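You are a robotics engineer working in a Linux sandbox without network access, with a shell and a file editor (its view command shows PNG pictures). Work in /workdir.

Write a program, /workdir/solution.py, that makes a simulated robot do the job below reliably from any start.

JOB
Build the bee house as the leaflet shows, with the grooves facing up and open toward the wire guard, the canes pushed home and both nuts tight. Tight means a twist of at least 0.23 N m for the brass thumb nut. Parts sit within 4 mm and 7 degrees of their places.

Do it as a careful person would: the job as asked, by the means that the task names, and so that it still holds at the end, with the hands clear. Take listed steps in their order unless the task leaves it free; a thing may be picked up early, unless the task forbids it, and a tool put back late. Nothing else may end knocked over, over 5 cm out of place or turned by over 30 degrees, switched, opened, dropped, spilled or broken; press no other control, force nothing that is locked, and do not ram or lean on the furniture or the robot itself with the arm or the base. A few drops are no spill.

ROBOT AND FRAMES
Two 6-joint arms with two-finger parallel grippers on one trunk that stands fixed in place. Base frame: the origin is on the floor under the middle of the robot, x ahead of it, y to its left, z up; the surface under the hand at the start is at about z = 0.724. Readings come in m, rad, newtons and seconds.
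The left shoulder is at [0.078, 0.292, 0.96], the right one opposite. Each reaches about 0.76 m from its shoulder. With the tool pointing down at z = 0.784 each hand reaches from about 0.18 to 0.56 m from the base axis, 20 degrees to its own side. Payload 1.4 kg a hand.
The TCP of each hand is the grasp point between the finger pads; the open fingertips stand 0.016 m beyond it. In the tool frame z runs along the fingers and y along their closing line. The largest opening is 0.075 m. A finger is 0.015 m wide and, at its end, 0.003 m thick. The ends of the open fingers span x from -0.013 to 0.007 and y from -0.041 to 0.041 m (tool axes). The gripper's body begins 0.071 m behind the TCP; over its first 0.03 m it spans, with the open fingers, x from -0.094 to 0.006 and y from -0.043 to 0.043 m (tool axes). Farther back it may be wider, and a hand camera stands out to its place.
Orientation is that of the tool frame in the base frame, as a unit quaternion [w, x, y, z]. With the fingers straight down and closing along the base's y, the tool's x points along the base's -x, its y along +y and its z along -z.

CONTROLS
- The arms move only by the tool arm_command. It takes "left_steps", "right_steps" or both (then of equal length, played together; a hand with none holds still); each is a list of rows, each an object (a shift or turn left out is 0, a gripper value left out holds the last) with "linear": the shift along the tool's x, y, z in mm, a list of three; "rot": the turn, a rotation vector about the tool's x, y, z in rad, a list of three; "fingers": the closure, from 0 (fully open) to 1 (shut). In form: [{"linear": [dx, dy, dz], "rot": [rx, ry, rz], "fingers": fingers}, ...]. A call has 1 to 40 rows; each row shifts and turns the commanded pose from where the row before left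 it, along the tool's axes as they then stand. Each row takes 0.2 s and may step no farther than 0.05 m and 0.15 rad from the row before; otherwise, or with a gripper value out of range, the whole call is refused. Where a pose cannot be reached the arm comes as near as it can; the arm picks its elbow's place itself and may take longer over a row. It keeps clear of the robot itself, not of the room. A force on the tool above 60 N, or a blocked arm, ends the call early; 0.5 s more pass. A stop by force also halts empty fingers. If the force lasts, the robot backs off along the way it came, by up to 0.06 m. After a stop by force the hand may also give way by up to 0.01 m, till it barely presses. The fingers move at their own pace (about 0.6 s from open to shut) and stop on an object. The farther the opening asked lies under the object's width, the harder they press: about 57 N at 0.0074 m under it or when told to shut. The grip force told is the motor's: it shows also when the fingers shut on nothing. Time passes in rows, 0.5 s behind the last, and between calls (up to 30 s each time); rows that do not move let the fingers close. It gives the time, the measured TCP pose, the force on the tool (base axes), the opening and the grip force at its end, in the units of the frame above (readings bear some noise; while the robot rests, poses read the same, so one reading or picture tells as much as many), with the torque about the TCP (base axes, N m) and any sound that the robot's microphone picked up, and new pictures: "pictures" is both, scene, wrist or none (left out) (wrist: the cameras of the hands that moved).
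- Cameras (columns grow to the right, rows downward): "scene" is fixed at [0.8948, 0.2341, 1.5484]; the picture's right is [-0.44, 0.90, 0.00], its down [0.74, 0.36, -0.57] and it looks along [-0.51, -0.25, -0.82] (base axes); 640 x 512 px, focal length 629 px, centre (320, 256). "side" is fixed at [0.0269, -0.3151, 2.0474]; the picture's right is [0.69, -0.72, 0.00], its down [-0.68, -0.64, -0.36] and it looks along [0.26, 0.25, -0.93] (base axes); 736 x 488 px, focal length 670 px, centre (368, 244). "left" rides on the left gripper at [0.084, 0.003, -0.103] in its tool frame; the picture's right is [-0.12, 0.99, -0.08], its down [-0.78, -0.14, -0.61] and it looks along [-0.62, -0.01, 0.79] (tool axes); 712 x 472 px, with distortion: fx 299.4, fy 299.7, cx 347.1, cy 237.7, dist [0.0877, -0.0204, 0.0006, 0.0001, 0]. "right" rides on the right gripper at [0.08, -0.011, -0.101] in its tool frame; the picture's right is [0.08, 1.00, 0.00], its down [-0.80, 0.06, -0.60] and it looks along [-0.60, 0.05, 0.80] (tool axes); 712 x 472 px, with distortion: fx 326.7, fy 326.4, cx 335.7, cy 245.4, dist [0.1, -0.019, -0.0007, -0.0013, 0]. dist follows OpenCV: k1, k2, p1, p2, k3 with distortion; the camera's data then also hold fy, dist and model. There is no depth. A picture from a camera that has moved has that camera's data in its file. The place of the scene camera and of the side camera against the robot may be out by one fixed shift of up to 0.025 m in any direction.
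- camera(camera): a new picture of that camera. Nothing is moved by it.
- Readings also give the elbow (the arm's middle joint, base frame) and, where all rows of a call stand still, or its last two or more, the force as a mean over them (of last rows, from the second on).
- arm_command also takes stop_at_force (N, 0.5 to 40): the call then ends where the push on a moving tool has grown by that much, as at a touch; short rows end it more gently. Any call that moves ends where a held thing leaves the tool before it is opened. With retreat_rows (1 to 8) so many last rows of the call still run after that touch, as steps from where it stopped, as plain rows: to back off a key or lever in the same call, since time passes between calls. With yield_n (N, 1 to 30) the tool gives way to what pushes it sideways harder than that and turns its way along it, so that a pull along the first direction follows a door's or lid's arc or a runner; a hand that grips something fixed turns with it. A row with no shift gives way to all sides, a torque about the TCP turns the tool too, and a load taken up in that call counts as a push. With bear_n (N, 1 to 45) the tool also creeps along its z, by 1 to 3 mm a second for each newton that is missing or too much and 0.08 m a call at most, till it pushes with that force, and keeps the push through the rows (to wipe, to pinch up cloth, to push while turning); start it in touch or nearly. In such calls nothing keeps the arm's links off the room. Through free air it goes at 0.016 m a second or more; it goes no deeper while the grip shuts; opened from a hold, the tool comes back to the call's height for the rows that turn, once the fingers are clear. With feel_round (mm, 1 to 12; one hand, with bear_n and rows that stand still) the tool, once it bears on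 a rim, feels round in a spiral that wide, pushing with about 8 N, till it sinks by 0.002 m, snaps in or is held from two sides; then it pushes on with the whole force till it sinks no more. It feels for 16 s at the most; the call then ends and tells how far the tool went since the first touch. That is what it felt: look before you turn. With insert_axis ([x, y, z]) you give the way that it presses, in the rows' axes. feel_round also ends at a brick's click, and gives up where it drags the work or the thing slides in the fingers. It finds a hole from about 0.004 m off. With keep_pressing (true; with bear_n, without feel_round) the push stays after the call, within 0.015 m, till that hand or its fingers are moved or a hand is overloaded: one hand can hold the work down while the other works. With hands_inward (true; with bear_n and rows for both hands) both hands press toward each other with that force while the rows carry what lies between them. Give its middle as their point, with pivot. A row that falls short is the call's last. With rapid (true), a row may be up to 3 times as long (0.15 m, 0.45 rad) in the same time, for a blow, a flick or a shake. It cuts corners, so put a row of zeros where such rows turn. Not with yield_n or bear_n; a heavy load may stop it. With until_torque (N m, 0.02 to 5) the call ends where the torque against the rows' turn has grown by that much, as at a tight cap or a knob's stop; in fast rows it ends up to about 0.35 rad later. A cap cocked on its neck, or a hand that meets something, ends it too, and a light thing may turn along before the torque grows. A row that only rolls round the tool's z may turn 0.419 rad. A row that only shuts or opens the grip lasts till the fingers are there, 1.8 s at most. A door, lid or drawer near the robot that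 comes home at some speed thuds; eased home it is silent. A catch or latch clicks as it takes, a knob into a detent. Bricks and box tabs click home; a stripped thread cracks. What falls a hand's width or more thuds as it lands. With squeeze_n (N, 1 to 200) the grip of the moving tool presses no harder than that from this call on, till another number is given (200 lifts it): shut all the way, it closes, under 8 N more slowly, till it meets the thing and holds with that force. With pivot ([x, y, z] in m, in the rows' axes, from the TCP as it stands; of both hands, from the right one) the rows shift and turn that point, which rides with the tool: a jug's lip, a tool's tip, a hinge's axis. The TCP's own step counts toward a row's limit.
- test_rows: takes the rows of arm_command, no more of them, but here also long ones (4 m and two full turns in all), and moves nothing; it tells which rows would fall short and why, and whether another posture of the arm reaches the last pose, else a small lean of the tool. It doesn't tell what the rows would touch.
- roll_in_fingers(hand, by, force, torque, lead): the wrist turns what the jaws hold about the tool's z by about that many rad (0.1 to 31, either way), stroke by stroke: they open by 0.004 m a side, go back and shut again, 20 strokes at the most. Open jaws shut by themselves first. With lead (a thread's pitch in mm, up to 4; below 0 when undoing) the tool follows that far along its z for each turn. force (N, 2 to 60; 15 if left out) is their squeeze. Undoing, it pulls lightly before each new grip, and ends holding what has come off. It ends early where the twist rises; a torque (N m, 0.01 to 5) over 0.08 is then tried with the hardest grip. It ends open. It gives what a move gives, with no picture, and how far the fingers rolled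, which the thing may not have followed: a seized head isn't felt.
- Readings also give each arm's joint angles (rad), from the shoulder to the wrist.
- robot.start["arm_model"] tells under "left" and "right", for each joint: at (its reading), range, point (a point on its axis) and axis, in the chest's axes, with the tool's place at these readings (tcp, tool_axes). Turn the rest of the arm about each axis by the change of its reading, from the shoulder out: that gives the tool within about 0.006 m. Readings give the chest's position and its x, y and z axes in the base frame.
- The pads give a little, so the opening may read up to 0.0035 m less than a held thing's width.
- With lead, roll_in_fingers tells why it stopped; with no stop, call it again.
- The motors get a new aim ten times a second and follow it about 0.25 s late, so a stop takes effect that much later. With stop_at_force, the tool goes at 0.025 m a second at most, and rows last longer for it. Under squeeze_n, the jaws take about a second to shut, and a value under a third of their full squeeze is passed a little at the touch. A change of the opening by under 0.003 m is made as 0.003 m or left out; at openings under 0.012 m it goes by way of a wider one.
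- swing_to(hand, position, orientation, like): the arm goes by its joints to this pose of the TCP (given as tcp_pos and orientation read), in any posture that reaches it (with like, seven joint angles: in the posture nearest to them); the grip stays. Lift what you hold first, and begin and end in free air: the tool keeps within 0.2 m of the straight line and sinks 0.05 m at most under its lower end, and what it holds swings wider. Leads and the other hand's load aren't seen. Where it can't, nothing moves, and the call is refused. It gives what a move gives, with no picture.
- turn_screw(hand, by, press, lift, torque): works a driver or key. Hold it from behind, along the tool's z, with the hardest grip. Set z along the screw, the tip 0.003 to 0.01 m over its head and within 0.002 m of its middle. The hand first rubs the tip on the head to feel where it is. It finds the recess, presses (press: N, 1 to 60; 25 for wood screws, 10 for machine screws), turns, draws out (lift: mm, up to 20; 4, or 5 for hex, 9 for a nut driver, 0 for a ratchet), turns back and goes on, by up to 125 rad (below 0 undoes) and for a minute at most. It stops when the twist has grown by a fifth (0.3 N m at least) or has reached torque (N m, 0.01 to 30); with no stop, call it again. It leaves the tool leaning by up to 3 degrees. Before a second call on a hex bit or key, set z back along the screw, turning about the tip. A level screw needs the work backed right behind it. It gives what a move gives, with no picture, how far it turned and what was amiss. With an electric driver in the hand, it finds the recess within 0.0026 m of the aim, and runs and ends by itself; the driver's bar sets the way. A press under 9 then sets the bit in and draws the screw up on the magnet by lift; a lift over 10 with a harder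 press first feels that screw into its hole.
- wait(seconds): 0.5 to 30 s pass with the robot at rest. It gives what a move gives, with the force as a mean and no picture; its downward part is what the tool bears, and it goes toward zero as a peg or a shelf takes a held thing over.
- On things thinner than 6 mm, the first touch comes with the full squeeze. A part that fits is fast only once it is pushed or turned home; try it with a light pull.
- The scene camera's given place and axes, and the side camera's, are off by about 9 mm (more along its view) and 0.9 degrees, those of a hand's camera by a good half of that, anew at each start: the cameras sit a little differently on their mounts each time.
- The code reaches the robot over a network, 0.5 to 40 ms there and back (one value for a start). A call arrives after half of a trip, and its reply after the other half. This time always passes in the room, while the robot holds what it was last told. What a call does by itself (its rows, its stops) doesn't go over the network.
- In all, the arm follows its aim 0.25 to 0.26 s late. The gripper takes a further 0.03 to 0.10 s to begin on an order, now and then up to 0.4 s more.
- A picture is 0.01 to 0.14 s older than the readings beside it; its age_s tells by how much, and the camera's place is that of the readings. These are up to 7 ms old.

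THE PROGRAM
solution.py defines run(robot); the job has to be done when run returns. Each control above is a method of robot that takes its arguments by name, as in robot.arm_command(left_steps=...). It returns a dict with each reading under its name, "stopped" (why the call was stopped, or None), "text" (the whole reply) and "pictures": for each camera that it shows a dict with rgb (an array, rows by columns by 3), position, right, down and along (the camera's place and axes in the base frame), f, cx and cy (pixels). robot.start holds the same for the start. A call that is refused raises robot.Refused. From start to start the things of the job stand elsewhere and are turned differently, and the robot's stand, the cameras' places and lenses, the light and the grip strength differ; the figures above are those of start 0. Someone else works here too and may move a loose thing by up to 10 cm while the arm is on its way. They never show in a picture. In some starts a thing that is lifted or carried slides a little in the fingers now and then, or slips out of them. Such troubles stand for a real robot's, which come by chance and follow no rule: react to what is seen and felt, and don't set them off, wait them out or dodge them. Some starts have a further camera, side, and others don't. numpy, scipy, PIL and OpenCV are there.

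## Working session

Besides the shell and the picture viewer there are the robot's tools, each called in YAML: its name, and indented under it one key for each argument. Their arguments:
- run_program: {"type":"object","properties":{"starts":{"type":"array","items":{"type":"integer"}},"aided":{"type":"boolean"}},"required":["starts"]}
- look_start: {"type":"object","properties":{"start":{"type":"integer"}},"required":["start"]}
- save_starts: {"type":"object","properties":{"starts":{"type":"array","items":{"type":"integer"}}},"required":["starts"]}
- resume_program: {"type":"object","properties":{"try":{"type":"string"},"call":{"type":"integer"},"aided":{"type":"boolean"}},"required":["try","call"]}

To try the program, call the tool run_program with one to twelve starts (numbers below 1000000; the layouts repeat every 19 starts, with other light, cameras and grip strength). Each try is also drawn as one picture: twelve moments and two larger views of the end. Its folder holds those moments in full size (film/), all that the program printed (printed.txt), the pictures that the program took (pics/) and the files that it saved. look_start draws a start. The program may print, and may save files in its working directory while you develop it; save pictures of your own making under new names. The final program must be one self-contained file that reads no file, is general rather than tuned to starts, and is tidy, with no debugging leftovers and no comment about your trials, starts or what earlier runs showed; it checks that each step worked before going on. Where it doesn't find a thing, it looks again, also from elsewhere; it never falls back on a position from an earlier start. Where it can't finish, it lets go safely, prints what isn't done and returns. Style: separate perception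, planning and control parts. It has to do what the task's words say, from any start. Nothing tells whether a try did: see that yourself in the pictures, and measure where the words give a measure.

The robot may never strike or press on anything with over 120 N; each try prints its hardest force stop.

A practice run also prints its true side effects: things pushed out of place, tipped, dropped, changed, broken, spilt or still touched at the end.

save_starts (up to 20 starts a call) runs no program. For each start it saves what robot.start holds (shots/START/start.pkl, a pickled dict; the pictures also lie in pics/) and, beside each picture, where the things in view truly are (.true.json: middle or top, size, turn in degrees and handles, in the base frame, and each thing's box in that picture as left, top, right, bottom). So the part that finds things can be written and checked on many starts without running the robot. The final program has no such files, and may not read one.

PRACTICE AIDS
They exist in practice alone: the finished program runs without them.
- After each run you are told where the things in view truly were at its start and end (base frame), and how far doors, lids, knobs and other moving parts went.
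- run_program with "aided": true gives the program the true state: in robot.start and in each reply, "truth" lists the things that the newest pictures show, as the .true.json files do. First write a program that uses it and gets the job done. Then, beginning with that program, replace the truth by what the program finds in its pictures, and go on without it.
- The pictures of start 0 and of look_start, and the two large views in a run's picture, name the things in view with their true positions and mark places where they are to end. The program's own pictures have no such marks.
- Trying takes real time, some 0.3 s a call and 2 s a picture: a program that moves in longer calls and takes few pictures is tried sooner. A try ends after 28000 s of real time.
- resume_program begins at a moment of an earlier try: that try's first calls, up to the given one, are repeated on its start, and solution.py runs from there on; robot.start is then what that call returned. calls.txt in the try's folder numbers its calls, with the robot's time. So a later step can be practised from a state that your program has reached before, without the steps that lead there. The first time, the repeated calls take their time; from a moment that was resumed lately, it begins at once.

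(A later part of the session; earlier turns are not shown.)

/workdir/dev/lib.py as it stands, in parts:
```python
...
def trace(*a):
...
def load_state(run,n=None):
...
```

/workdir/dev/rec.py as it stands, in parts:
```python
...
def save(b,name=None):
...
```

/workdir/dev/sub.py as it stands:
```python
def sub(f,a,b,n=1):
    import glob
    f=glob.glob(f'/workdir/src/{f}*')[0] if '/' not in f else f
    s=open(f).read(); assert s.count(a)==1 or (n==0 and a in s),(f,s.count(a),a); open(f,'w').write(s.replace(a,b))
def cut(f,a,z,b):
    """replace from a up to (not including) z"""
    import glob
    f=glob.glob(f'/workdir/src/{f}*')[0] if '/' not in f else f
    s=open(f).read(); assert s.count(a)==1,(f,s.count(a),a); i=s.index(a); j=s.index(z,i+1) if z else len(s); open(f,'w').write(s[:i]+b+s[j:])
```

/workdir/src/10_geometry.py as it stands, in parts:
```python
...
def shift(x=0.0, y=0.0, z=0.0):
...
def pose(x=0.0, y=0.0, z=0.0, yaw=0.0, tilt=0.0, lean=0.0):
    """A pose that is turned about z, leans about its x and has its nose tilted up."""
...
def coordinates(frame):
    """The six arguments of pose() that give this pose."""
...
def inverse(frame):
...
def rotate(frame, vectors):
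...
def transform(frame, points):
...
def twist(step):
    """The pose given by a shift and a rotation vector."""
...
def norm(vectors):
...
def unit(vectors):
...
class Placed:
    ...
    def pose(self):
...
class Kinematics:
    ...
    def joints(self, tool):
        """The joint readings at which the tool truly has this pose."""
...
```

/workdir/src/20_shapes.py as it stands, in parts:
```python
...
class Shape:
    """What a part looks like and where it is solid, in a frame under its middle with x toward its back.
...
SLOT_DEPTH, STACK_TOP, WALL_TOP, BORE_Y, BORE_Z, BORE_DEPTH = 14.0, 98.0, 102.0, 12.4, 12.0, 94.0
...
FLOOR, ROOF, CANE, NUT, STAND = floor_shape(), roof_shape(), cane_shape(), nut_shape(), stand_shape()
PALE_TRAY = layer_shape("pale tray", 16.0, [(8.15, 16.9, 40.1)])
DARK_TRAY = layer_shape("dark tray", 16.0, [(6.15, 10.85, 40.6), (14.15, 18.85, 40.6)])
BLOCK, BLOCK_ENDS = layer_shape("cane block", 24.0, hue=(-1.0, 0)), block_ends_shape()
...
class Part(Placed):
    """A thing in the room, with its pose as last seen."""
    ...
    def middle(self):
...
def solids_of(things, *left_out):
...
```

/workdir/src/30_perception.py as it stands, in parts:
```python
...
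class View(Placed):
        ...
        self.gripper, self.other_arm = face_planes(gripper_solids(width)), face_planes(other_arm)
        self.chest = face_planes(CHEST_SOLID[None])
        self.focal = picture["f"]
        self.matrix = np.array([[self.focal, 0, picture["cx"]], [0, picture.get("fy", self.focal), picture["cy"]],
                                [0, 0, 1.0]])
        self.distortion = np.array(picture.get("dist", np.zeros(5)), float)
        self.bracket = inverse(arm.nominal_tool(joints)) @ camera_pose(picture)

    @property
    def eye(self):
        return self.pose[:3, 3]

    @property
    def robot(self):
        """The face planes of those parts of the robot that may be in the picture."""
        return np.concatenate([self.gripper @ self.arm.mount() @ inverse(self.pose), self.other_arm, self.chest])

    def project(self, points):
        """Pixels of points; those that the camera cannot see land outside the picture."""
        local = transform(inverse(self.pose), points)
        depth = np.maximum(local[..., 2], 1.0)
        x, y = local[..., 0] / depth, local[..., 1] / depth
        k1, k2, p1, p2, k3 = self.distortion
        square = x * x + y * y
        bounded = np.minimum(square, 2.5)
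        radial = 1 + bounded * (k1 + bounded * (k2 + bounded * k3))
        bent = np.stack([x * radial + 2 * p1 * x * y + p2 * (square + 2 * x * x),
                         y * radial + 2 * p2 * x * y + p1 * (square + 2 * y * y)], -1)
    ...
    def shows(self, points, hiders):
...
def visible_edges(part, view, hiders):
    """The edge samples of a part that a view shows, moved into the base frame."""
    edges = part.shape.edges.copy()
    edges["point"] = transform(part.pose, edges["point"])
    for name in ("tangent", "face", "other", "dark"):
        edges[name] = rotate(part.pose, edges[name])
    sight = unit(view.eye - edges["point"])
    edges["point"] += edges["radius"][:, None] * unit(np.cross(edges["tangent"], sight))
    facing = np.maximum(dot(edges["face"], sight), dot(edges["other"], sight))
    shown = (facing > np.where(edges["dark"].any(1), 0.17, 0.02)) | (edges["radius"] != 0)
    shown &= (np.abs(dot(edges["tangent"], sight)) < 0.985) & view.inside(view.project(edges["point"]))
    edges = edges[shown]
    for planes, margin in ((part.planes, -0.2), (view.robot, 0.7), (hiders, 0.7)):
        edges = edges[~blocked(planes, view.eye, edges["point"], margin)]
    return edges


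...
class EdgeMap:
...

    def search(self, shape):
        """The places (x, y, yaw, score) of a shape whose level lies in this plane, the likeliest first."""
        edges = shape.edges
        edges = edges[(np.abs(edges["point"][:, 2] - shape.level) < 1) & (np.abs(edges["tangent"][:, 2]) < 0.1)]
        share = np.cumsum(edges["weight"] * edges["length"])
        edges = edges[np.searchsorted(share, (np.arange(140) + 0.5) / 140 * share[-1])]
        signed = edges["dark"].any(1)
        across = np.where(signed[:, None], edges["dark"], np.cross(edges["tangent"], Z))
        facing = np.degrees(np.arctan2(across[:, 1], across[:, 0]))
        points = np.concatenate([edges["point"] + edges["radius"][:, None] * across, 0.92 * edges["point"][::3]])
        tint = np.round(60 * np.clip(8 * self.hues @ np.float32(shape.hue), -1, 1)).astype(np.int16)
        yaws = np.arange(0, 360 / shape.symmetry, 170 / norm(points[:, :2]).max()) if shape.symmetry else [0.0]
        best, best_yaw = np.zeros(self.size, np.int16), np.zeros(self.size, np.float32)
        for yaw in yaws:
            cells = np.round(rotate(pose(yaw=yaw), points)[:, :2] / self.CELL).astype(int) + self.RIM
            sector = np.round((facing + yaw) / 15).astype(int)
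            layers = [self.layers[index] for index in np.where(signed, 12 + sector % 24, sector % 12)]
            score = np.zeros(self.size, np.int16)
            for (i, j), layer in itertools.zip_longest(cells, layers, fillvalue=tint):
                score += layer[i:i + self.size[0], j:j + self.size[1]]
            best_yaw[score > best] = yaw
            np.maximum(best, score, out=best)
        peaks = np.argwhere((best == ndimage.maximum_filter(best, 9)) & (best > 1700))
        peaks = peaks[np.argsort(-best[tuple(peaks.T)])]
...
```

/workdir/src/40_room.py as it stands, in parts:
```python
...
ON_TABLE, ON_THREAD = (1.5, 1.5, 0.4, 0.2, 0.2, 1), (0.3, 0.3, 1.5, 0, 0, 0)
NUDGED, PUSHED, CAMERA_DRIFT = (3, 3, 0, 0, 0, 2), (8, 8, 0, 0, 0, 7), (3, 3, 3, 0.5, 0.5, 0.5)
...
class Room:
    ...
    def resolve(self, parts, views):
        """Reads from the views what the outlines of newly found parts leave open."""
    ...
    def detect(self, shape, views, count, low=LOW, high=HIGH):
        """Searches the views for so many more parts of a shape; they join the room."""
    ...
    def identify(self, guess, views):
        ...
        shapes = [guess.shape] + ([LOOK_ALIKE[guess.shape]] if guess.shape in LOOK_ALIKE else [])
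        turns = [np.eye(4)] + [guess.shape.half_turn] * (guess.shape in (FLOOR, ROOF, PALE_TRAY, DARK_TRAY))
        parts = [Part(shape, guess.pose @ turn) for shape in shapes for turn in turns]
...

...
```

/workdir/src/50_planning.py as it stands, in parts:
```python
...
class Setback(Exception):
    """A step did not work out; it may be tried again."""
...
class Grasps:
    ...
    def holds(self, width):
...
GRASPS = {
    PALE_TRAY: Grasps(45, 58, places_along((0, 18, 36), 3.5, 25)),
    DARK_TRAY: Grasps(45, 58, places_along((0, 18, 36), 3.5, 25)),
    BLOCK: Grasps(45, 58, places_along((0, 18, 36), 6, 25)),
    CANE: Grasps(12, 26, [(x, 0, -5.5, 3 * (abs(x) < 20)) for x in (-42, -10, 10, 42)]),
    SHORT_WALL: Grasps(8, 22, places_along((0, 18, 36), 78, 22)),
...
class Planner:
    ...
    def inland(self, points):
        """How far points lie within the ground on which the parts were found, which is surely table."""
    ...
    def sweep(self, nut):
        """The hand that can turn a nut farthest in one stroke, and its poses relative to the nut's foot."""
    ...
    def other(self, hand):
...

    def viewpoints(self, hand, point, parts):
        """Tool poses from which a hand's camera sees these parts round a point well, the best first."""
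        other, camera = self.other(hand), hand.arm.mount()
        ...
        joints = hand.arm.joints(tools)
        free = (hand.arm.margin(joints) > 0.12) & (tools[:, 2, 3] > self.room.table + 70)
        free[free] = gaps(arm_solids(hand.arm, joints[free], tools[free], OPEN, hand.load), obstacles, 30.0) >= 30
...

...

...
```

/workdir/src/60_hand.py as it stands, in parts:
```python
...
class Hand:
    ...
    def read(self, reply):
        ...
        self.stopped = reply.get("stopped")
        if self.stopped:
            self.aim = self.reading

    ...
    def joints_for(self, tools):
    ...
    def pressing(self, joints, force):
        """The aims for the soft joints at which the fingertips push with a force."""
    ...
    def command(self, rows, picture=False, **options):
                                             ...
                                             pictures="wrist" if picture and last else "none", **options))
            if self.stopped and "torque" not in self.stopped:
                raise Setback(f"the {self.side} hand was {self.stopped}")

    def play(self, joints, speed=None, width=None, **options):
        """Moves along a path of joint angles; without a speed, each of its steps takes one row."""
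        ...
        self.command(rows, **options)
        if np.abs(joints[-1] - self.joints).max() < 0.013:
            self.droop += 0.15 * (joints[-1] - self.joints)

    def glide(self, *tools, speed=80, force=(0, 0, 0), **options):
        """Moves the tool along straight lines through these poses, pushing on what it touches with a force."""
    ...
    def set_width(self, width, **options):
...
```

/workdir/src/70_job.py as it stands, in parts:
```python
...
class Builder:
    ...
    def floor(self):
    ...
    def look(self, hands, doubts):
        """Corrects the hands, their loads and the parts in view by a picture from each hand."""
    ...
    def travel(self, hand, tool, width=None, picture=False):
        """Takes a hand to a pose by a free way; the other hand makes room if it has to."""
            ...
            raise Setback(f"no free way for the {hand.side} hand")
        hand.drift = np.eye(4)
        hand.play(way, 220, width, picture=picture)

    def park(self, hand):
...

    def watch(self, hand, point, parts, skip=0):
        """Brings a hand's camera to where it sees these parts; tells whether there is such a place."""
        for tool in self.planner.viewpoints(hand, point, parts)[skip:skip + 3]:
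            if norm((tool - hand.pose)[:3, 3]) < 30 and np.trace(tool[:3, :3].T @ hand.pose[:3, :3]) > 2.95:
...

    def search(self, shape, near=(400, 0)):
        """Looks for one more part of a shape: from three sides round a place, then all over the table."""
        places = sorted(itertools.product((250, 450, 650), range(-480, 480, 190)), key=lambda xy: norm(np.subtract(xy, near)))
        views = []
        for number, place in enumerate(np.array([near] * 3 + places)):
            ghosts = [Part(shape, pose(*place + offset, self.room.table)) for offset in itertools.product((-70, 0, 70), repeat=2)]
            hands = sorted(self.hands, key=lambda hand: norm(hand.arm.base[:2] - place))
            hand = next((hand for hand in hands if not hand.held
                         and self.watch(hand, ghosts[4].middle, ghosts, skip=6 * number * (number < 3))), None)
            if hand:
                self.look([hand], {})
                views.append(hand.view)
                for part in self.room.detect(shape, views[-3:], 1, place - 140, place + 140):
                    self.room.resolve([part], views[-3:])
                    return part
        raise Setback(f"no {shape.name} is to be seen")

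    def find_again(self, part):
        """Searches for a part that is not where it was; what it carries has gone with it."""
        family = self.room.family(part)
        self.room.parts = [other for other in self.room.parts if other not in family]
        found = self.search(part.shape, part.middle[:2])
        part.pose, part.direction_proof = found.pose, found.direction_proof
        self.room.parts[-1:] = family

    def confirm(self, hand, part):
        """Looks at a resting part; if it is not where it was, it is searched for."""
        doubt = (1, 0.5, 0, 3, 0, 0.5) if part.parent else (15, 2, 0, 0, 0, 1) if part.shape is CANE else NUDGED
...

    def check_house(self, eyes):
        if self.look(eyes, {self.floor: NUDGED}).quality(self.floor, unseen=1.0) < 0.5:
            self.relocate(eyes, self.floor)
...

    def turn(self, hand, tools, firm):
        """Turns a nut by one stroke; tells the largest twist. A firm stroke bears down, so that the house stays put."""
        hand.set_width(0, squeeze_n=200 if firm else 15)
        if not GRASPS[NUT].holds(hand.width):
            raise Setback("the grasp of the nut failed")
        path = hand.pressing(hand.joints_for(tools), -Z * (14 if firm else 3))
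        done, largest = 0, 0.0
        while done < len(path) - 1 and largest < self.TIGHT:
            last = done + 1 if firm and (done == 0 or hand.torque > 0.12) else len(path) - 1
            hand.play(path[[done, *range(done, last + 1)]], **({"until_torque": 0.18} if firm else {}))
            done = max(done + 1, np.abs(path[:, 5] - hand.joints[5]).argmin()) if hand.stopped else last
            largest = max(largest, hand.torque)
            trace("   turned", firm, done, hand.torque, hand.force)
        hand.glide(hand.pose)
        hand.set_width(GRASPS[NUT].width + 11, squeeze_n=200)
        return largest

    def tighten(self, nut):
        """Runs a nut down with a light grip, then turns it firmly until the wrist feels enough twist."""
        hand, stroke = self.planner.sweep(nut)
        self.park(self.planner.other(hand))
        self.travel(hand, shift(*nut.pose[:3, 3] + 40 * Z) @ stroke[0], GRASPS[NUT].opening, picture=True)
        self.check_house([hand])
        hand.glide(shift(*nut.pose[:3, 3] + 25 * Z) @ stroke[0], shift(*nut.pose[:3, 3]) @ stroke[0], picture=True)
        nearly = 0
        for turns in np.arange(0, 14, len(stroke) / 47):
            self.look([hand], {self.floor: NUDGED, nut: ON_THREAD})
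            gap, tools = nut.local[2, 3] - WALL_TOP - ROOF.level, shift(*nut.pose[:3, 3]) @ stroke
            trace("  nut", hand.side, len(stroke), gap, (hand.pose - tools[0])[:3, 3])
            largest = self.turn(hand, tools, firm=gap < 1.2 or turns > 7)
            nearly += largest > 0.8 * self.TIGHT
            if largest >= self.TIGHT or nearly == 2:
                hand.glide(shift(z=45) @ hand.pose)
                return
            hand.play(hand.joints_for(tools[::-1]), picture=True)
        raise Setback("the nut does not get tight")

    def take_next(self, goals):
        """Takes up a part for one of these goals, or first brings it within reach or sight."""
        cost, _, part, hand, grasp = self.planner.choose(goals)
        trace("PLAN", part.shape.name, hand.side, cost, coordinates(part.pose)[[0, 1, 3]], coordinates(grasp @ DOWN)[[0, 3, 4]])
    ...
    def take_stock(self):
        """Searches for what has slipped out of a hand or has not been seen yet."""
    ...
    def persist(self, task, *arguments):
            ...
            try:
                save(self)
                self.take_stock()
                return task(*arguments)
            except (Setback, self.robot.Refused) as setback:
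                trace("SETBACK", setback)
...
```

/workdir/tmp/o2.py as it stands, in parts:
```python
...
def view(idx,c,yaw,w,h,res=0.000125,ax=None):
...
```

```bash
cd /workdir && ./tr | grep -v ' look'
```

```text
1 PLAN nut left 3.93 [489.2 342.5 -0.01] [0.00 -90.0 0.00]
3    at grip [-0.48 -6.3 2.0]
4    width 21.80
7    hover [-5.3 2.2 -2.4 0.36 -0.90 0.48] grasp [0.32 0.09 23.8 -179.7 0.02 -0.37]
9    before [-4.0 2.7 -4.0 0.20 -0.62 0.53]
11    fed 0 [6.8 6.8] [-2.4 1.9 0.00] [-2.7 1.0 2.5]
14    before [-1.9 2.3 -2.6 0.45 -0.63 0.38]
16    fed 1 [1.2 1.2] [-1.6 -0.08 0.00] [0.60 -0.20 2.7]
17    release -0.50 0.22 [-0.35 0.58 0.00] [0.60 -0.30 2.2]
20    placed 0.78 [0.11 -0.03 0.25 0.67 0.88 -0.23]
24   nut left 31 -0.16 [0.07 0.58 -1.8]
26    turned True 1 0.30 [-0.80 0.00 12.7]
27    turned True 2 -0.04 [3.2 -1.7 2.5]
28    turned True 3 -0.06 [1.9 0.70 1.3]
29    turned True 4 -0.18 [4.0 -0.90 0.70]
30    turned True 5 -0.09 [1.2 -0.10 2.7]
31    turned True 6 -0.11 [0.60 -0.70 -0.20]
32    turned True 7 -0.12 [1.7 -1.6 0.70]
33    turned True 8 -0.08 [0.50 -1.1 1.6]
34    turned True 9 -0.11 [0.40 -0.40 0.70]
35    turned True 10 -0.12 [2.1 -1.4 0.80]
36    turned True 11 -0.05 [0.20 -0.50 1.4]
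37    turned True 12 -0.05 [1.2 -1.1 -0.30]
38    turned True 13 -0.11 [1.4 -0.10 0.90]
39    turned True 14 -0.17 [1.5 -2.4 0.20]
40    turned True 15 -0.11 [1.2 -0.30 1.4]
41    turned True 16 -0.14 [1.9 -1.1 1.6]
42    turned True 17 -0.12 [1.9 -0.50 1.8]
43    turned True 18 -0.13 [2.3 -2.0 0.80]
44    turned True 19 -0.08 [1.1 -0.10 2.2]
45    turned True 20 -0.28 [5.0 -2.0 1.1]
46    turned True 21 -0.08 [0.50 0.50 0.90]
47    turned True 22 -0.04 [-4.2 3.6 0.20]
48    turned True 23 -0.14 [1.3 -1.9 -0.70]
49    turned True 24 -0.10 [2.3 1.7 1.2]
50    turned True 25 -0.12 [1.4 0.00 1.7]
51    turned True 26 -0.13 [0.80 -0.10 0.10]
52    turned True 27 -0.13 [0.80 -1.2 -0.70]
53    turned True 28 -0.15 [1.5 -0.20 0.40]
54    turned True 29 -0.31 [5.5 -3.1 0.70]
55    turned True 30 -0.20 [1.9 -0.70 0.00]
59   nut left 31 -1.17 [8.6 17.9 3.2]
60 SETBACK the grasp of the nut failed
63 detect floor 0 []
64 detect floor 0 []
65 detect floor 0 []
66 detect floor 0 []
67 detect floor 0 []
68 detect floor 0 []
69 detect floor 0 []
70 detect floor 0 []
71 detect floor 0 []
72 detect floor 0 []
73 detect floor 0 []
74 detect floor 0 []
75 detect floor 0 []
76 detect floor 0 []
77 detect floor 0 []
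78 detect floor 0 []
79 detect floor 0 []
80 detect floor 0 []
81 detect floor 0 []
82 detect floor 0 []
83 detect floor 0 []
83 SETBACK no floor is to be seen
84 detect floor 0 []
85 detect floor 0 []
86 detect floor 0 []
87 detect floor 0 []
89 detect floor 0 []
90 detect floor 0 []
91 detect floor 0 []
92 detect floor 0 []
93 detect floor 0 []
94 detect floor 0 []
96 detect floor 0 []
97 detect floor 0 []
99 detect floor 0 []
100 detect floor 0 []
102 detect floor 0 []
103 detect floor 0 []
104 detect floor 0 []
105 detect floor 0 []
107 detect floor 0 []
108 detect floor 0 []
109 detect floor 0 []
109 SETBACK no floor is to be seen
110 detect floor 0 []
111 detect floor 0 []
112 detect floor 0 []
113 detect floor 0 []
115 detect floor 0 []
116 detect floor 0 []
118 detect floor 0 []
119 detect floor 0 []
120 detect floor 0 []
121 detect floor 0 []
123 detect floor 0 []
124 detect floor 0 []
126 detect floor 0 []
127 detect floor 0 []
129 detect floor 0 []
130 detect floor 0 []
131 detect floor 0 []
132 detect floor 0 []
133 detect floor 0 []
133 SETBACK no floor is to be seen
134 detect floor 0 []
135 detect floor 0 []
136 detect floor 0 []
137 detect floor 0 []
139 detect floor 0 []
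140 detect floor 0 []
142 detect floor 0 []
143 detect floor 0 []
145 detect floor 0 []
146 detect floor 0 []
148 detect floor 0 []
149 detect floor 0 []
151 detect floor 0 []
152 detect floor 0 []
153 detect floor 0 []
154 detect floor 0 []
155 detect floor 0 []
156 detect floor 0 []
157 detect floor 0 []
158 detect floor 0 []
158 SETBACK no floor is to be seen
159 detect floor 0 []
160 detect floor 0 []
161 detect floor 0 []
162 detect floor 0 []
164 detect floor 0 []
165 detect floor 0 []
167 detect floor 0 []
168 detect floor 0 []
169 detect floor 0 []
170 detect floor 0 []
171 detect floor 0 []
172 detect floor 0 []
173 detect floor 0 []
174 detect floor 0 []
175 detect floor 0 []
176 detect floor 0 []
177 detect floor 0 []
178 detect floor 0 []
178 SETBACK no floor is to be seen
179 detect floor 0 []
180 detect floor 0 []
181 detect floor 0 []
182 detect floor 0 []
183 detect floor 0 []
184 detect floor 0 []
185 detect floor 0 []
186 detect floor 0 []
187 detect floor 0 []
188 detect floor 0 []
189 detect floor 0 []
190 detect floor 0 []
191 detect floor 0 []
192 detect floor 0 []
193 detect floor 0 []
194 detect floor 0 []
195 detect floor 0 []
196 detect floor 0 []
196 SETBACK no floor is to be seen
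197 detect floor 0 []
198 detect floor 0 []
199 detect floor 0 []
200 detect floor 0 []
201 detect floor 0 []
202 detect floor 0 []
203 detect floor 0 []
204 detect floor 0 []
205 detect floor 0 []
206 detect floor 0 []
207 detect floor 0 []
208 detect floor 0 []
209 detect floor 0 []
210 detect floor 0 []
211 detect floor 0 []
212 detect floor 0 []
213 detect floor 0 []
214 detect floor 0 []
214 SETBACK no floor is to be seen
214 Traceback (most recent call last):
  File "solution.py", line 2079, in build
    self.persist(self.tighten, nut)
    ~~~~~~~~~~~~^^^^^^^^^^^^^^^^^^^
  File "solution.py", line 2069, in persist
    raise Setback(setback) from None
<run_path>.Setback: no floor is to be seen
```

```bash
cd /workdir && cat > tmp/c.py <<'E'
import sys,glob,os,tools,numpy as np
d=os.path.basename(sorted(glob.glob(f'/workdir/runs/{sys.argv[1]}*'))[-1]);L=tools.rec(d,False)
for i in range(int(sys.argv[2]),int(sys.argv[3])+1):
    n,kw,r=L[i];s=[k[:-6] for k in kw if k.endswith('_steps')]
    if not s: print(i,n);continue
    s=s[0];print(i,s[0],len(kw[s+'_steps']),r['clock'],(np.array(r[s+'_tcp_pos'])*1000).round(1).tolist(),r[s+'_force'],r[s+'_wrist_torque'],r[s+'_width'],r[s+'_joint angles'] if len(sys.argv)>4 else '',[l[:90] for l in r['text'].split('\n') if not l.startswith(('left_','left joints','right joints','right_','chest','clock'))])
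E
./py tmp/c.py 042 1 9 j; ./py tmp/c.py 042 22 31 j; ./tr | head -12
```

```text
1 l 7 1070.2 [421.5, 42.0, 906.7] [0.5, 0.6, -0.5] [-0.02, 0.04, -0.02] 0.0338 [0.693, 0.81, 0.0, 0.977, 1.316, 1.571, -0.819] []
2 l 14 1074.0 [484.8, 340.0, 783.4] [-0.6, 0.2, 0.1] [0.02, -0.03, -0.04] 0.0398 [0.014, 0.777, 0.0, 1.553, 0.792, 1.583, -1.464] []
3 l 6 1075.9 [485.1, 338.6, 741.4] [-1.0, -0.3, 0.4] [0.03, 0.02, 0.01] 0.0398 [0.016, 0.874, 0.0, 1.564, 0.688, 1.583, -1.436] []
4 l 1 1076.8 [485.4, 338.6, 740.5] [-1.6, 1.0, 1.0] [-0.05, 0.02, 0.01] 0.0218 [0.016, 0.874, 0.0, 1.569, 0.681, 1.583, -1.436] []
5 l 5 1078.3 [479.1, 338.3, 772.3] [1.0, -0.9, -0.6] [0.03, 0.01, 0.0] 0.0218 [0.017, 0.792, 0.0, 1.574, 0.763, 1.583, -1.428] []
6 l 18 1082.5 [441.9, -20.5, 882.5] [1.4, -1.3, -0.3] [-0.01, 0.03, 0.01] 0.0218 [0.78, 0.902, 0.0, 0.913, 1.318, 1.569, -1.934] []
7 camera
8 l 3 1084.3 [444.5, -18.3, 874.2] [-0.9, 0.4, -1.2] [-0.05, -0.01, -0.01] 0.0218 [0.775, 0.906, 0.0, 0.941, 1.286, 1.576, -1.937] []
9 camera
22 l 40 1110.9 [412.1, 35.5, 901.1] [2.2, -2.4, 1.3] [0.01, 0.0, -0.04] 0.0398 [0.545, 0.651, 0.0, 1.274, 1.189, 1.574, 1.59] []
23 l 11 1113.6 [430.6, 43.6, 900.6] [-1.2, -0.5, -0.4] [0.02, 0.01, 0.0] 0.0398 [0.517, 0.621, 0.0, 1.325, 1.166, 1.574, 2.004] []
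24 l 6 1115.5 [432.2, 43.1, 856.7] [0.5, -1.1, 0.8] [0.02, 0.03, 0.02] 0.0398 [0.517, 0.67, 0.0, 1.422, 1.025, 1.576, 2.004] []
25 l 1 1116.6 [432.0, 43.6, 854.0] [-0.6, -0.4, -0.4] [0.02, -0.35, 0.0] 0.0216 [0.517, 0.67, 0.0, 1.433, 1.012, 1.576, 2.004] []
26 l 4 1118.0 [431.1, 45.7, 850.4] [-0.8, 0.0, 12.7] [0.04, 0.01, 0.3] 0.0216 [0.513, 0.7, 0.0, 1.396, 1.037, 1.583, 1.897] []
27 l 3 1119.0 [432.4, 42.9, 852.9] [3.2, -1.7, 2.5] [0.06, 0.12, -0.04] 0.0217 [0.511, 0.71, 0.0, 1.37, 1.051, 1.573, 1.862] ['stopped in row 3 (left hand): the torque grew by the amount asked; the commanded pose is n']
28 l 31 1120.0 [432.2, 42.9, 852.9] [1.9, 0.7, 1.3] [0.02, 0.02, -0.06] 0.0217 [0.511, 0.71, 0.0, 1.37, 1.049, 1.569, 1.855] ['stopped in row 2 (left hand): the torque grew by the amount asked; the commanded pose is n']
29 l 31 1120.8 [431.8, 43.4, 853.0] [4.0, -0.9, 0.7] [0.0, -0.07, -0.18] 0.0216 [0.51, 0.712, 0.0, 1.367, 1.052, 1.571, 1.831] ['stopped in row 2 (left hand): the torque grew by the amount asked; the commanded pose is n']
30 l 30 1121.7 [433.0, 43.6, 852.7] [1.2, -0.1, 2.7] [0.04, -0.05, -0.09] 0.0216 [0.508, 0.719, 0.0, 1.354, 1.054, 1.574, 1.796] ['stopped in row 2 (left hand): the torque grew by the amount asked; the commanded pose is n']
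31 l 30 1122.6 [433.0, 43.5, 852.7] [0.6, -0.7, -0.2] [-0.07, -0.28, -0.11] 0.0215 [0.508, 0.724, 0.0, 1.347, 1.056, 1.573, 1.772] ['stopped in row 2 (left hand): the torque grew by the amount asked; the commanded pose is n']
1 PLAN nut left 3.93 [489.2 342.5 -0.01] [0.00 -90.0 0.00]
2     look l [-1.7 0.42 -1.1] *nuut:0.78/59
3    at grip [-0.48 -6.3 2.0]
4    width 21.80
7     look l [0.28 2.2 0.11] r [1.3 0.86 4.1] *nuut:0.65/82 *flor:0.75/108 roof:0.72/488 nuut:0.77/96 wack:0.69/193
7    hover [-5.3 2.2 -2.4 0.36 -0.90 0.48] grasp [0.32 0.09 23.8 -179.7 0.02 -0.37]
9     look l [-0.30 1.2 0.63] r [1.6 1.0 4.2] *nuut:0.66/83 *flor:0.76/112 roof:0.73/476 nuut:0.80/96 wack:0.70/192
9    before [-4.0 2.7 -4.0 0.20 -0.62 0.53]
11    fed 0 [6.8 6.8] [-2.4 1.9 0.00] [-2.7 1.0 2.5]
14     look l [-0.48 1.5 0.41] r [1.7 0.95 4.1] *nuut:0.64/83 *flor:0.75/114 roof:0.72/476 nuut:0.79/96 wack:0.69/195
14    before [-1.9 2.3 -2.6 0.45 -0.63 0.38]
16    fed 1 [1.2 1.2] [-1.6 -0.08 0.00] [0.60 -0.20 2.7]
```

View /workdir/runs/042_start1/film.png

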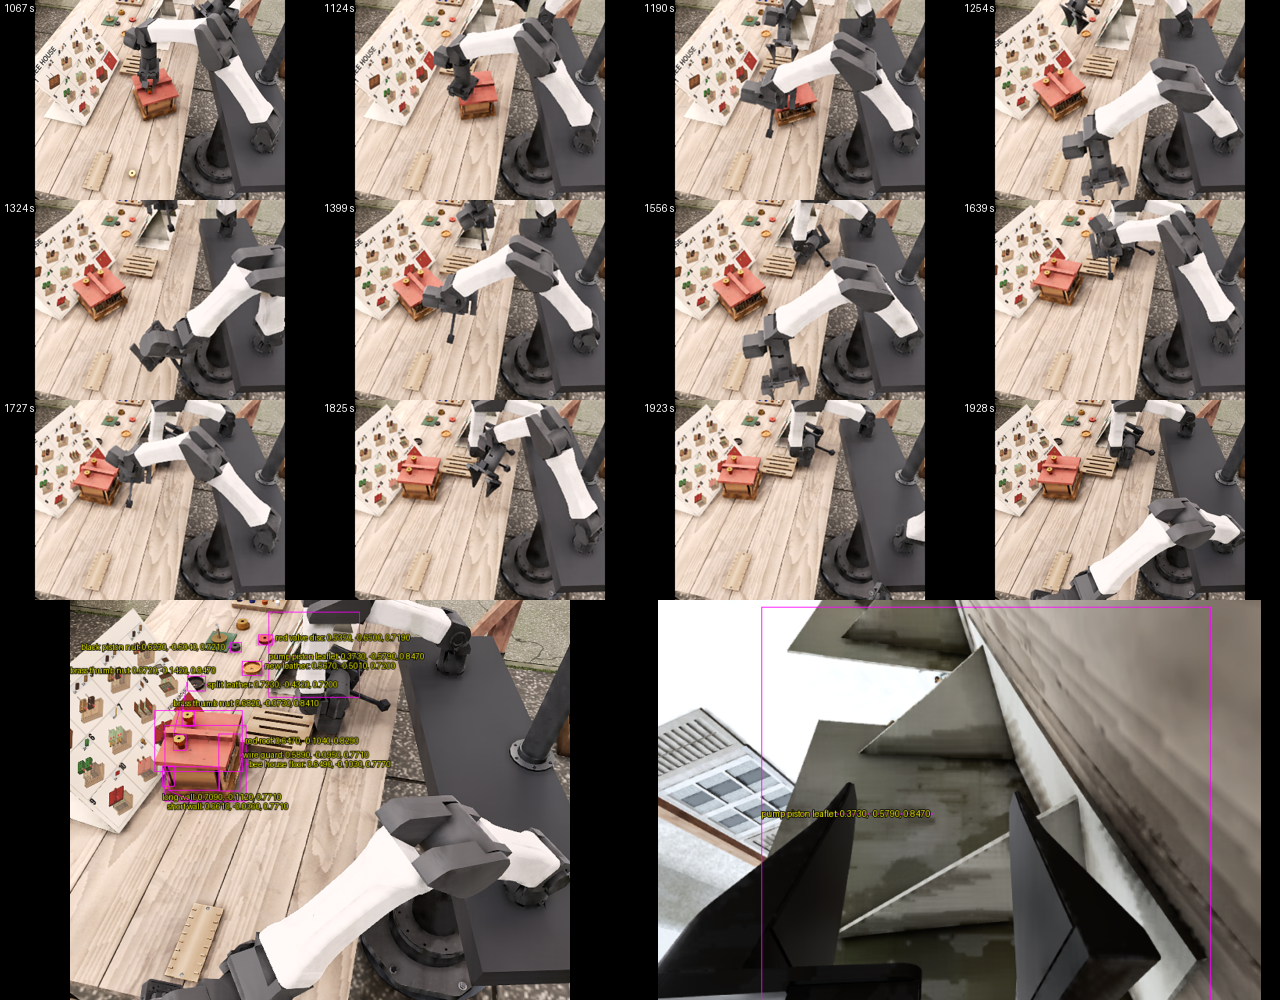

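```bash
cd /workdir && cat > tmp/n3.py <<'E'
exec(open('dev/lib.py').read())
for r,n in (('020_start1',138),('028',29),('030',9),('031',25),('036',17),('037',11),('038',36),('040',30)):
    b=load_state(r,n);print(r,[(h.droop*1000).round(1) for h in b.hands])
E
./py tmp/n3.py
```

```text
020_start1 [array([ 0.6, -1.3,  2.3, -0.8, -2.6,  0.4]), array([-0.1, -7. ,  6.9, -4. ,  0.4,  1. ])]
028 [array([ 1.6, -3.3,  1.3,  1.4, -1.8, -0.4]), array([ 5.2, -4.3,  3.9, -3.5,  4.4,  4.7])]
030 [array([ 1.7, -3.4,  0.9, -0.9, -0.8, -0.7]), array([ 6.2, -6.4,  3.6, -4.1,  0.2,  6.2])]
031 [array([ 0.9, -6.1,  3. , -3.1,  0.9, -0.6]), array([ 6.2, -6.4,  3.6, -4.1,  0.2,  6.2])]
036 [array([ 1.3, -5.7,  7.3, -4.6,  0.8,  0. ]), array([ 6.2, -6.4,  3.6, -4.1,  0.2,  6.2])]
037 [array([ 1.6, -6.4,  7. , -3.6,  1.2,  0.1]), array([ 6.2, -6.4,  3.6, -4.1,  0.2,  6.2])]
038 [array([ 4.8, -1.9,  1.8,  2.9,  0. ,  1.8]), array([ 6.2, -6.4,  3.6, -4.1,  0.2,  6.2])]
040 [array([ 5.2, -3.2,  4. ,  1.8, -0.5,  2.2]), array([ 6.2, -6.4,  3.6, -4.1,  0.2,  6.2])]
```

```bash
cd /workdir && python3 - <<'E'
exec(open('dev/sub.py').read())
sub('60','''        if np.abs(joints[-1] - self.joints).max() < 0.013:
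            self.droop += 0.15 * (joints[-1] - self.joints)
''','''
    def fly(self, joints, width, **options):
        """Moves quickly through free air, and learns from where the joints come to rest."""
        self.drift = np.eye(4)
        self.play(joints, 220, width, **options)
        trace("    fly", self.side[0], self.held.shape.name[:6] if self.held else "-", 1000 * (self.joints - joints[-1]), 1000 * self.droop, self.lead / self.FRICTION)
        self.droop += 0.1 * np.clip(joints[-1] - self.joints, -0.006, 0.006)
''')
sub('60','if self.stopped and "torque" not in self.stopped:','if self.stopped:')
sub('70','''        hand.drift = np.eye(4)
        hand.play(way, 220, width, picture=picture)''','''        hand.fly(way, width, picture=picture)''')
cut('70','    def turn(self, hand','    def take_next','''    def turn(self, hand, tools, firm):
        """Turns a nut by one stroke and tells the largest twist.

        A firm stroke bears down, so that the house stays put, and goes in steps that shorten as the twist rises.
        """
        hand.set_width(0, squeeze_n=200 if firm else 15)
        path, done, twists = hand.pressing(hand.joints_for(tools), -Z * (14 if firm else 3)), 0, [0.0]
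        held = GRASPS[NUT].holds(hand.width)
        while held and done < len(path) - 1 and twists[-1] < self.TIGHT and np.sum(np.array(twists) > 0.2) < 7:
            count = len(path) if not firm else 3 if done and twists[-1] < 0.12 else 1
            start, done = done, min(done + count, len(path) - 1)
            hand.play(path[[start, *range(start, done + 1)]])
            twists.append(hand.torque)
            trace("   turned", firm, done, hand.torque, hand.force)
        hand.glide(hand.pose)
        hand.set_width(GRASPS[NUT].width + 11, squeeze_n=200)
        if not held:
            raise Setback("the grasp of the nut failed")
        return max(twists) * firm, done

    def tighten(self, nut):
        """Runs a nut down with a light grip, then turns it firmly until the wrist feels enough twist."""
        hand, stroke = self.planner.sweep(nut)
        self.park(self.planner.other(hand))
        self.travel(hand, shift(*nut.pose[:3, 3] + 40 * Z) @ stroke[0], GRASPS[NUT].opening, picture=True)
        self.check_house([hand])
        hand.glide(shift(*nut.pose[:3, 3] + 25 * Z) @ stroke[0], shift(*nut.pose[:3, 3]) @ stroke[0], picture=True)
        slips = 0
        for turns in np.arange(0, 12, len(stroke) / 50):
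            self.check_house([hand], {nut: ON_THREAD})
            gap, tools = nut.local[2, 3] - WALL_TOP - ROOF.level, shift(*nut.pose[:3, 3]) @ stroke
            trace("  nut", hand.side, len(stroke), gap, (hand.pose - tools[0])[:3, 3], coordinates(self.floor.pose)[[0, 1, 3]])
            largest, done = self.turn(hand, tools, firm=gap < 1.0 or turns > 7.5)
            slips += largest > 0.8 * self.TIGHT
            if largest >= self.TIGHT or slips == 2:
                hand.glide(shift(z=45) @ hand.pose)
                return
            hand.play(hand.joints_for(tools[done::-1]), picture=True)
        raise Setback("the nut does not get tight")

''')
sub('70','"""Turns a nut by one stroke and tells the largest twist.','"""Turns a nut by one stroke; tells the largest twist and the last pose that was reached.')
sub('70','''    def check_house(self, eyes):
        if self.look(eyes, {self.floor: NUDGED}).quality''','''    def check_house(self, eyes, doubts=()):
        if self.look(eyes, {self.floor: NUDGED, **dict(doubts)}).quality''')
cut('70','    def search(self','    def confirm','''    def search(self, shape, near=(400, 0)):
        """Looks for one more part of a shape: from three sides round a place, then all over the table."""
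        places = np.array(list(itertools.product((250, 450, 650), range(-480, 480, 190))))
        places = sorted(places[self.planner.inland(places) > -120], key=lambda place: norm(place - near))
        views = []
        for number, place in enumerate(np.array([near] * 3 + places)):
            ghosts = [Part(shape, pose(*place + offset, self.room.table)) for offset in itertools.product((-70, 0, 70), repeat=2)]
            for hand in sorted(self.hands, key=lambda hand: norm(hand.arm.base[:2] - place)):
                if not hand.held and self.watch(hand, ghosts[4].middle, ghosts, skip=6 * number * (number < 3), height=160):
                    self.look([hand], {})
                    views.append(hand.view)
                    for part in self.room.detect(shape, views[-3:], 1, place - 140, place + 140):
                        self.room.resolve([part], views[-3:])
                        return part
                    break
        raise Setback(f"no {shape.name} is to be seen")

    def find_again(self, part):
        """Searches for a part that is not where it was; what it carries has gone with it."""
        family, clutter = self.room.family(part), self.room.clutter
        self.room.parts = [other for other in self.room.parts if other not in family]
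        self.room.clutter = np.concatenate([clutter, solids_of(family)])
        found = self.search(assembly(part, family), part.middle[:2])
        part.pose, part.direction_proof = found.pose, found.direction_proof
        self.room.parts[-1:], self.room.clutter = family, clutter

''')
sub('70','def watch(self, hand, point, parts, skip=0):','def watch(self, hand, point, parts, skip=0, height=70):')
sub('70','viewpoints(hand, point, parts)[skip','viewpoints(hand, point, parts, height)[skip')
sub('50','''    def viewpoints(self, hand, point, parts):
        """Tool poses from which a hand's camera sees these parts round a point well, the best first."""''','''    def viewpoints(self, hand, point, parts, height):
        """Tool poses above some height from which a hand's camera sees these parts round a point, the best first."""''')
sub('50','(tools[:, 2, 3] > self.room.table + 70)','(tools[:, 2, 3] > self.room.table + height)\n        free &= self.inland(tools[:, :3, 3]) > -70')
cut('70','''            try:
                save(self)''','''                return task(*arguments)''','''            save(self)
            self.take_stock()
            try:
''')
sub('20','''    @property
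    def planes(self):
        return self.shape.planes @ inverse(self.pose)
''','''    @property
    def edges(self):
        edges = self.shape.edges.copy()
        edges["point"] = transform(self.pose, edges["point"])
        for name in ("tangent", "face", "other", "dark"):
            edges[name] = rotate(self.pose, edges[name])
        return edges

    @property
    def planes(self):
        return self.shape.planes @ inverse(self.pose)
''')
open('src/20_shapes.py','a').write('''

def assembly(base, parts):
    """The shape of a part together with those that it carries."""
    if parts == [base]:
        return base.shape
    parts = [Part(part.shape, inverse(base.pose) @ part.pose) for part in parts]
    roofed = any(part.shape is ROOF for part in parts)
    shape = Shape(base.shape.name, WALL_TOP + ROOF.level if roofed else base.shape.level)
    shape.edges, shape.solids = np.concatenate([part.edges for part in parts]), solids_of(parts)
    shape.boxes = base.shape.boxes
    return shape
''')
cut('30','    """The edge samples of a part that a view shows','    sight = unit(view.eye - edges["point"])','''    """The edge samples of a part that a view shows."""
    edges = part.edges
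''')
sub('40','(guess.shape in (FLOOR, ROOF, PALE_TRAY, DARK_TRAY))','(guess.shape.symmetry == 1 and guess.shape not in (BLOCK, STAND))')
E
./mk full; grep -n "def search" -A6 src/30_perception.py | tail -3; cat tmp/q1.py | head -5; ./py tmp/q1.py | cut -c1-170
```

```text
2181 solution.py
274-        share = np.cumsum(edges["weight"] * edges["length"])
275-        edges = edges[np.searchsorted(share, (np.arange(140) + 0.5) / 140 * share[-1])]
276-        signed = edges["dark"].any(1)
exec(open('dev/lib.py').read())
for s in range(19):
    E,P,table,parts,clutter=pickle.load(open(f'/workdir/tmp/room{s}.pkl','rb'))
    f=lambda n:' '.join(','.join(f'{v:.0f}' for v in coordinates(p)[[0,1,3] if n!='nut' else [0,1]]) for m,p in parts if m==n)
    print(s,f'z{table:.0f}','F',f('floor'),'| W',f('wall rack'),'| R',f('roof'),'| C',f('cane rack'),'| N',f('nut'))
0 z727 F 488,-66,-9 | W 475,-259,176 | R 490,147,175 | C 521,297,176 | N 419,314 334,308
1 z717 F 514,-53,-12 | W 484,-221,167 | R 569,139,78 | C 620,321,167 | N 442,446 491,343
2 z722 F 510,9,10 | W 532,-172,5 | R 529,237,93 | C 486,383,5 | N 379,394 309,437
3 z729 F 465,-42,-11 | W 452,-216,-0 | R 463,180,86 | C 456,338,-0 | N 360,364 214,254
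4 z725 F 526,-154,159 | W 484,-357,167 | R 585,30,71 | C 614,184,167 | N 412,169 759,228
5 z717 F 433,-6,104 | W 458,-165,5 | R 418,187,-145 | C 417,392,6 | N 183,58 193,445
6 z717 F 531,34,20 | W 556,-138,9 | R 497,254,9 | C 475,413,9 | N 219,378 448,492
7 z723 F 450,12,5 | W 476,-157,7 | R 422,229,121 | C 411,397,7 | N 305,404 177,431
8 z731 F 526,-135,-1 | W 493,-312,169 | R 565,65,-112 | C 603,235,169 | N 431,184 370,286
9 z721 F 420,-128,-6 | W 420,-321,177 | R 430,75,99 | C 456,236,177 | N 278,275 627,143
10 z721 F 402,-38,3 | W 451,-225,7 | R 405,159,97 | C 391,330,7 | N 238,320 172,331
11 z723 F 431,-111,-2 | W 444,-311,178 | R 468,83,84 | C 469,246,178 | N 219,304 362,285
12 z729 F 561,-31,4 | W 546,-198,176 | R 562,204,-94 | C 587,359,176 | N 492,427 337,324
13 z722 F 457,-47,-4 | W 482,-220,2 | R 478,155,-10 | C 472,338,2 | N 347,315 399,411
14 z716 F 435,-11,10 | W 461,-196,1 | R 440,220,90 | C 452,361,1 | N 300,414 230,373
15 z727 F 477,-127,-1 | W 430,-318,173 | R 481,67,92 | C 503,235,173 | N 382,235 387,309
16 z724 F 415,-92,5 | W 414,-289,-0 | R 401,112,93 | C 423,271,-0 | N 309,332 495,363
17 z727 F 477,-55,-16 | W 439,-239,172 | R 482,151,78 | C 519,312,171 | N 595,247 391,381
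18 z720 F 533,-30,11 | W 514,-208,3 | R 487,175,95 | C 490,345,3 | N 224,387 417,422
```

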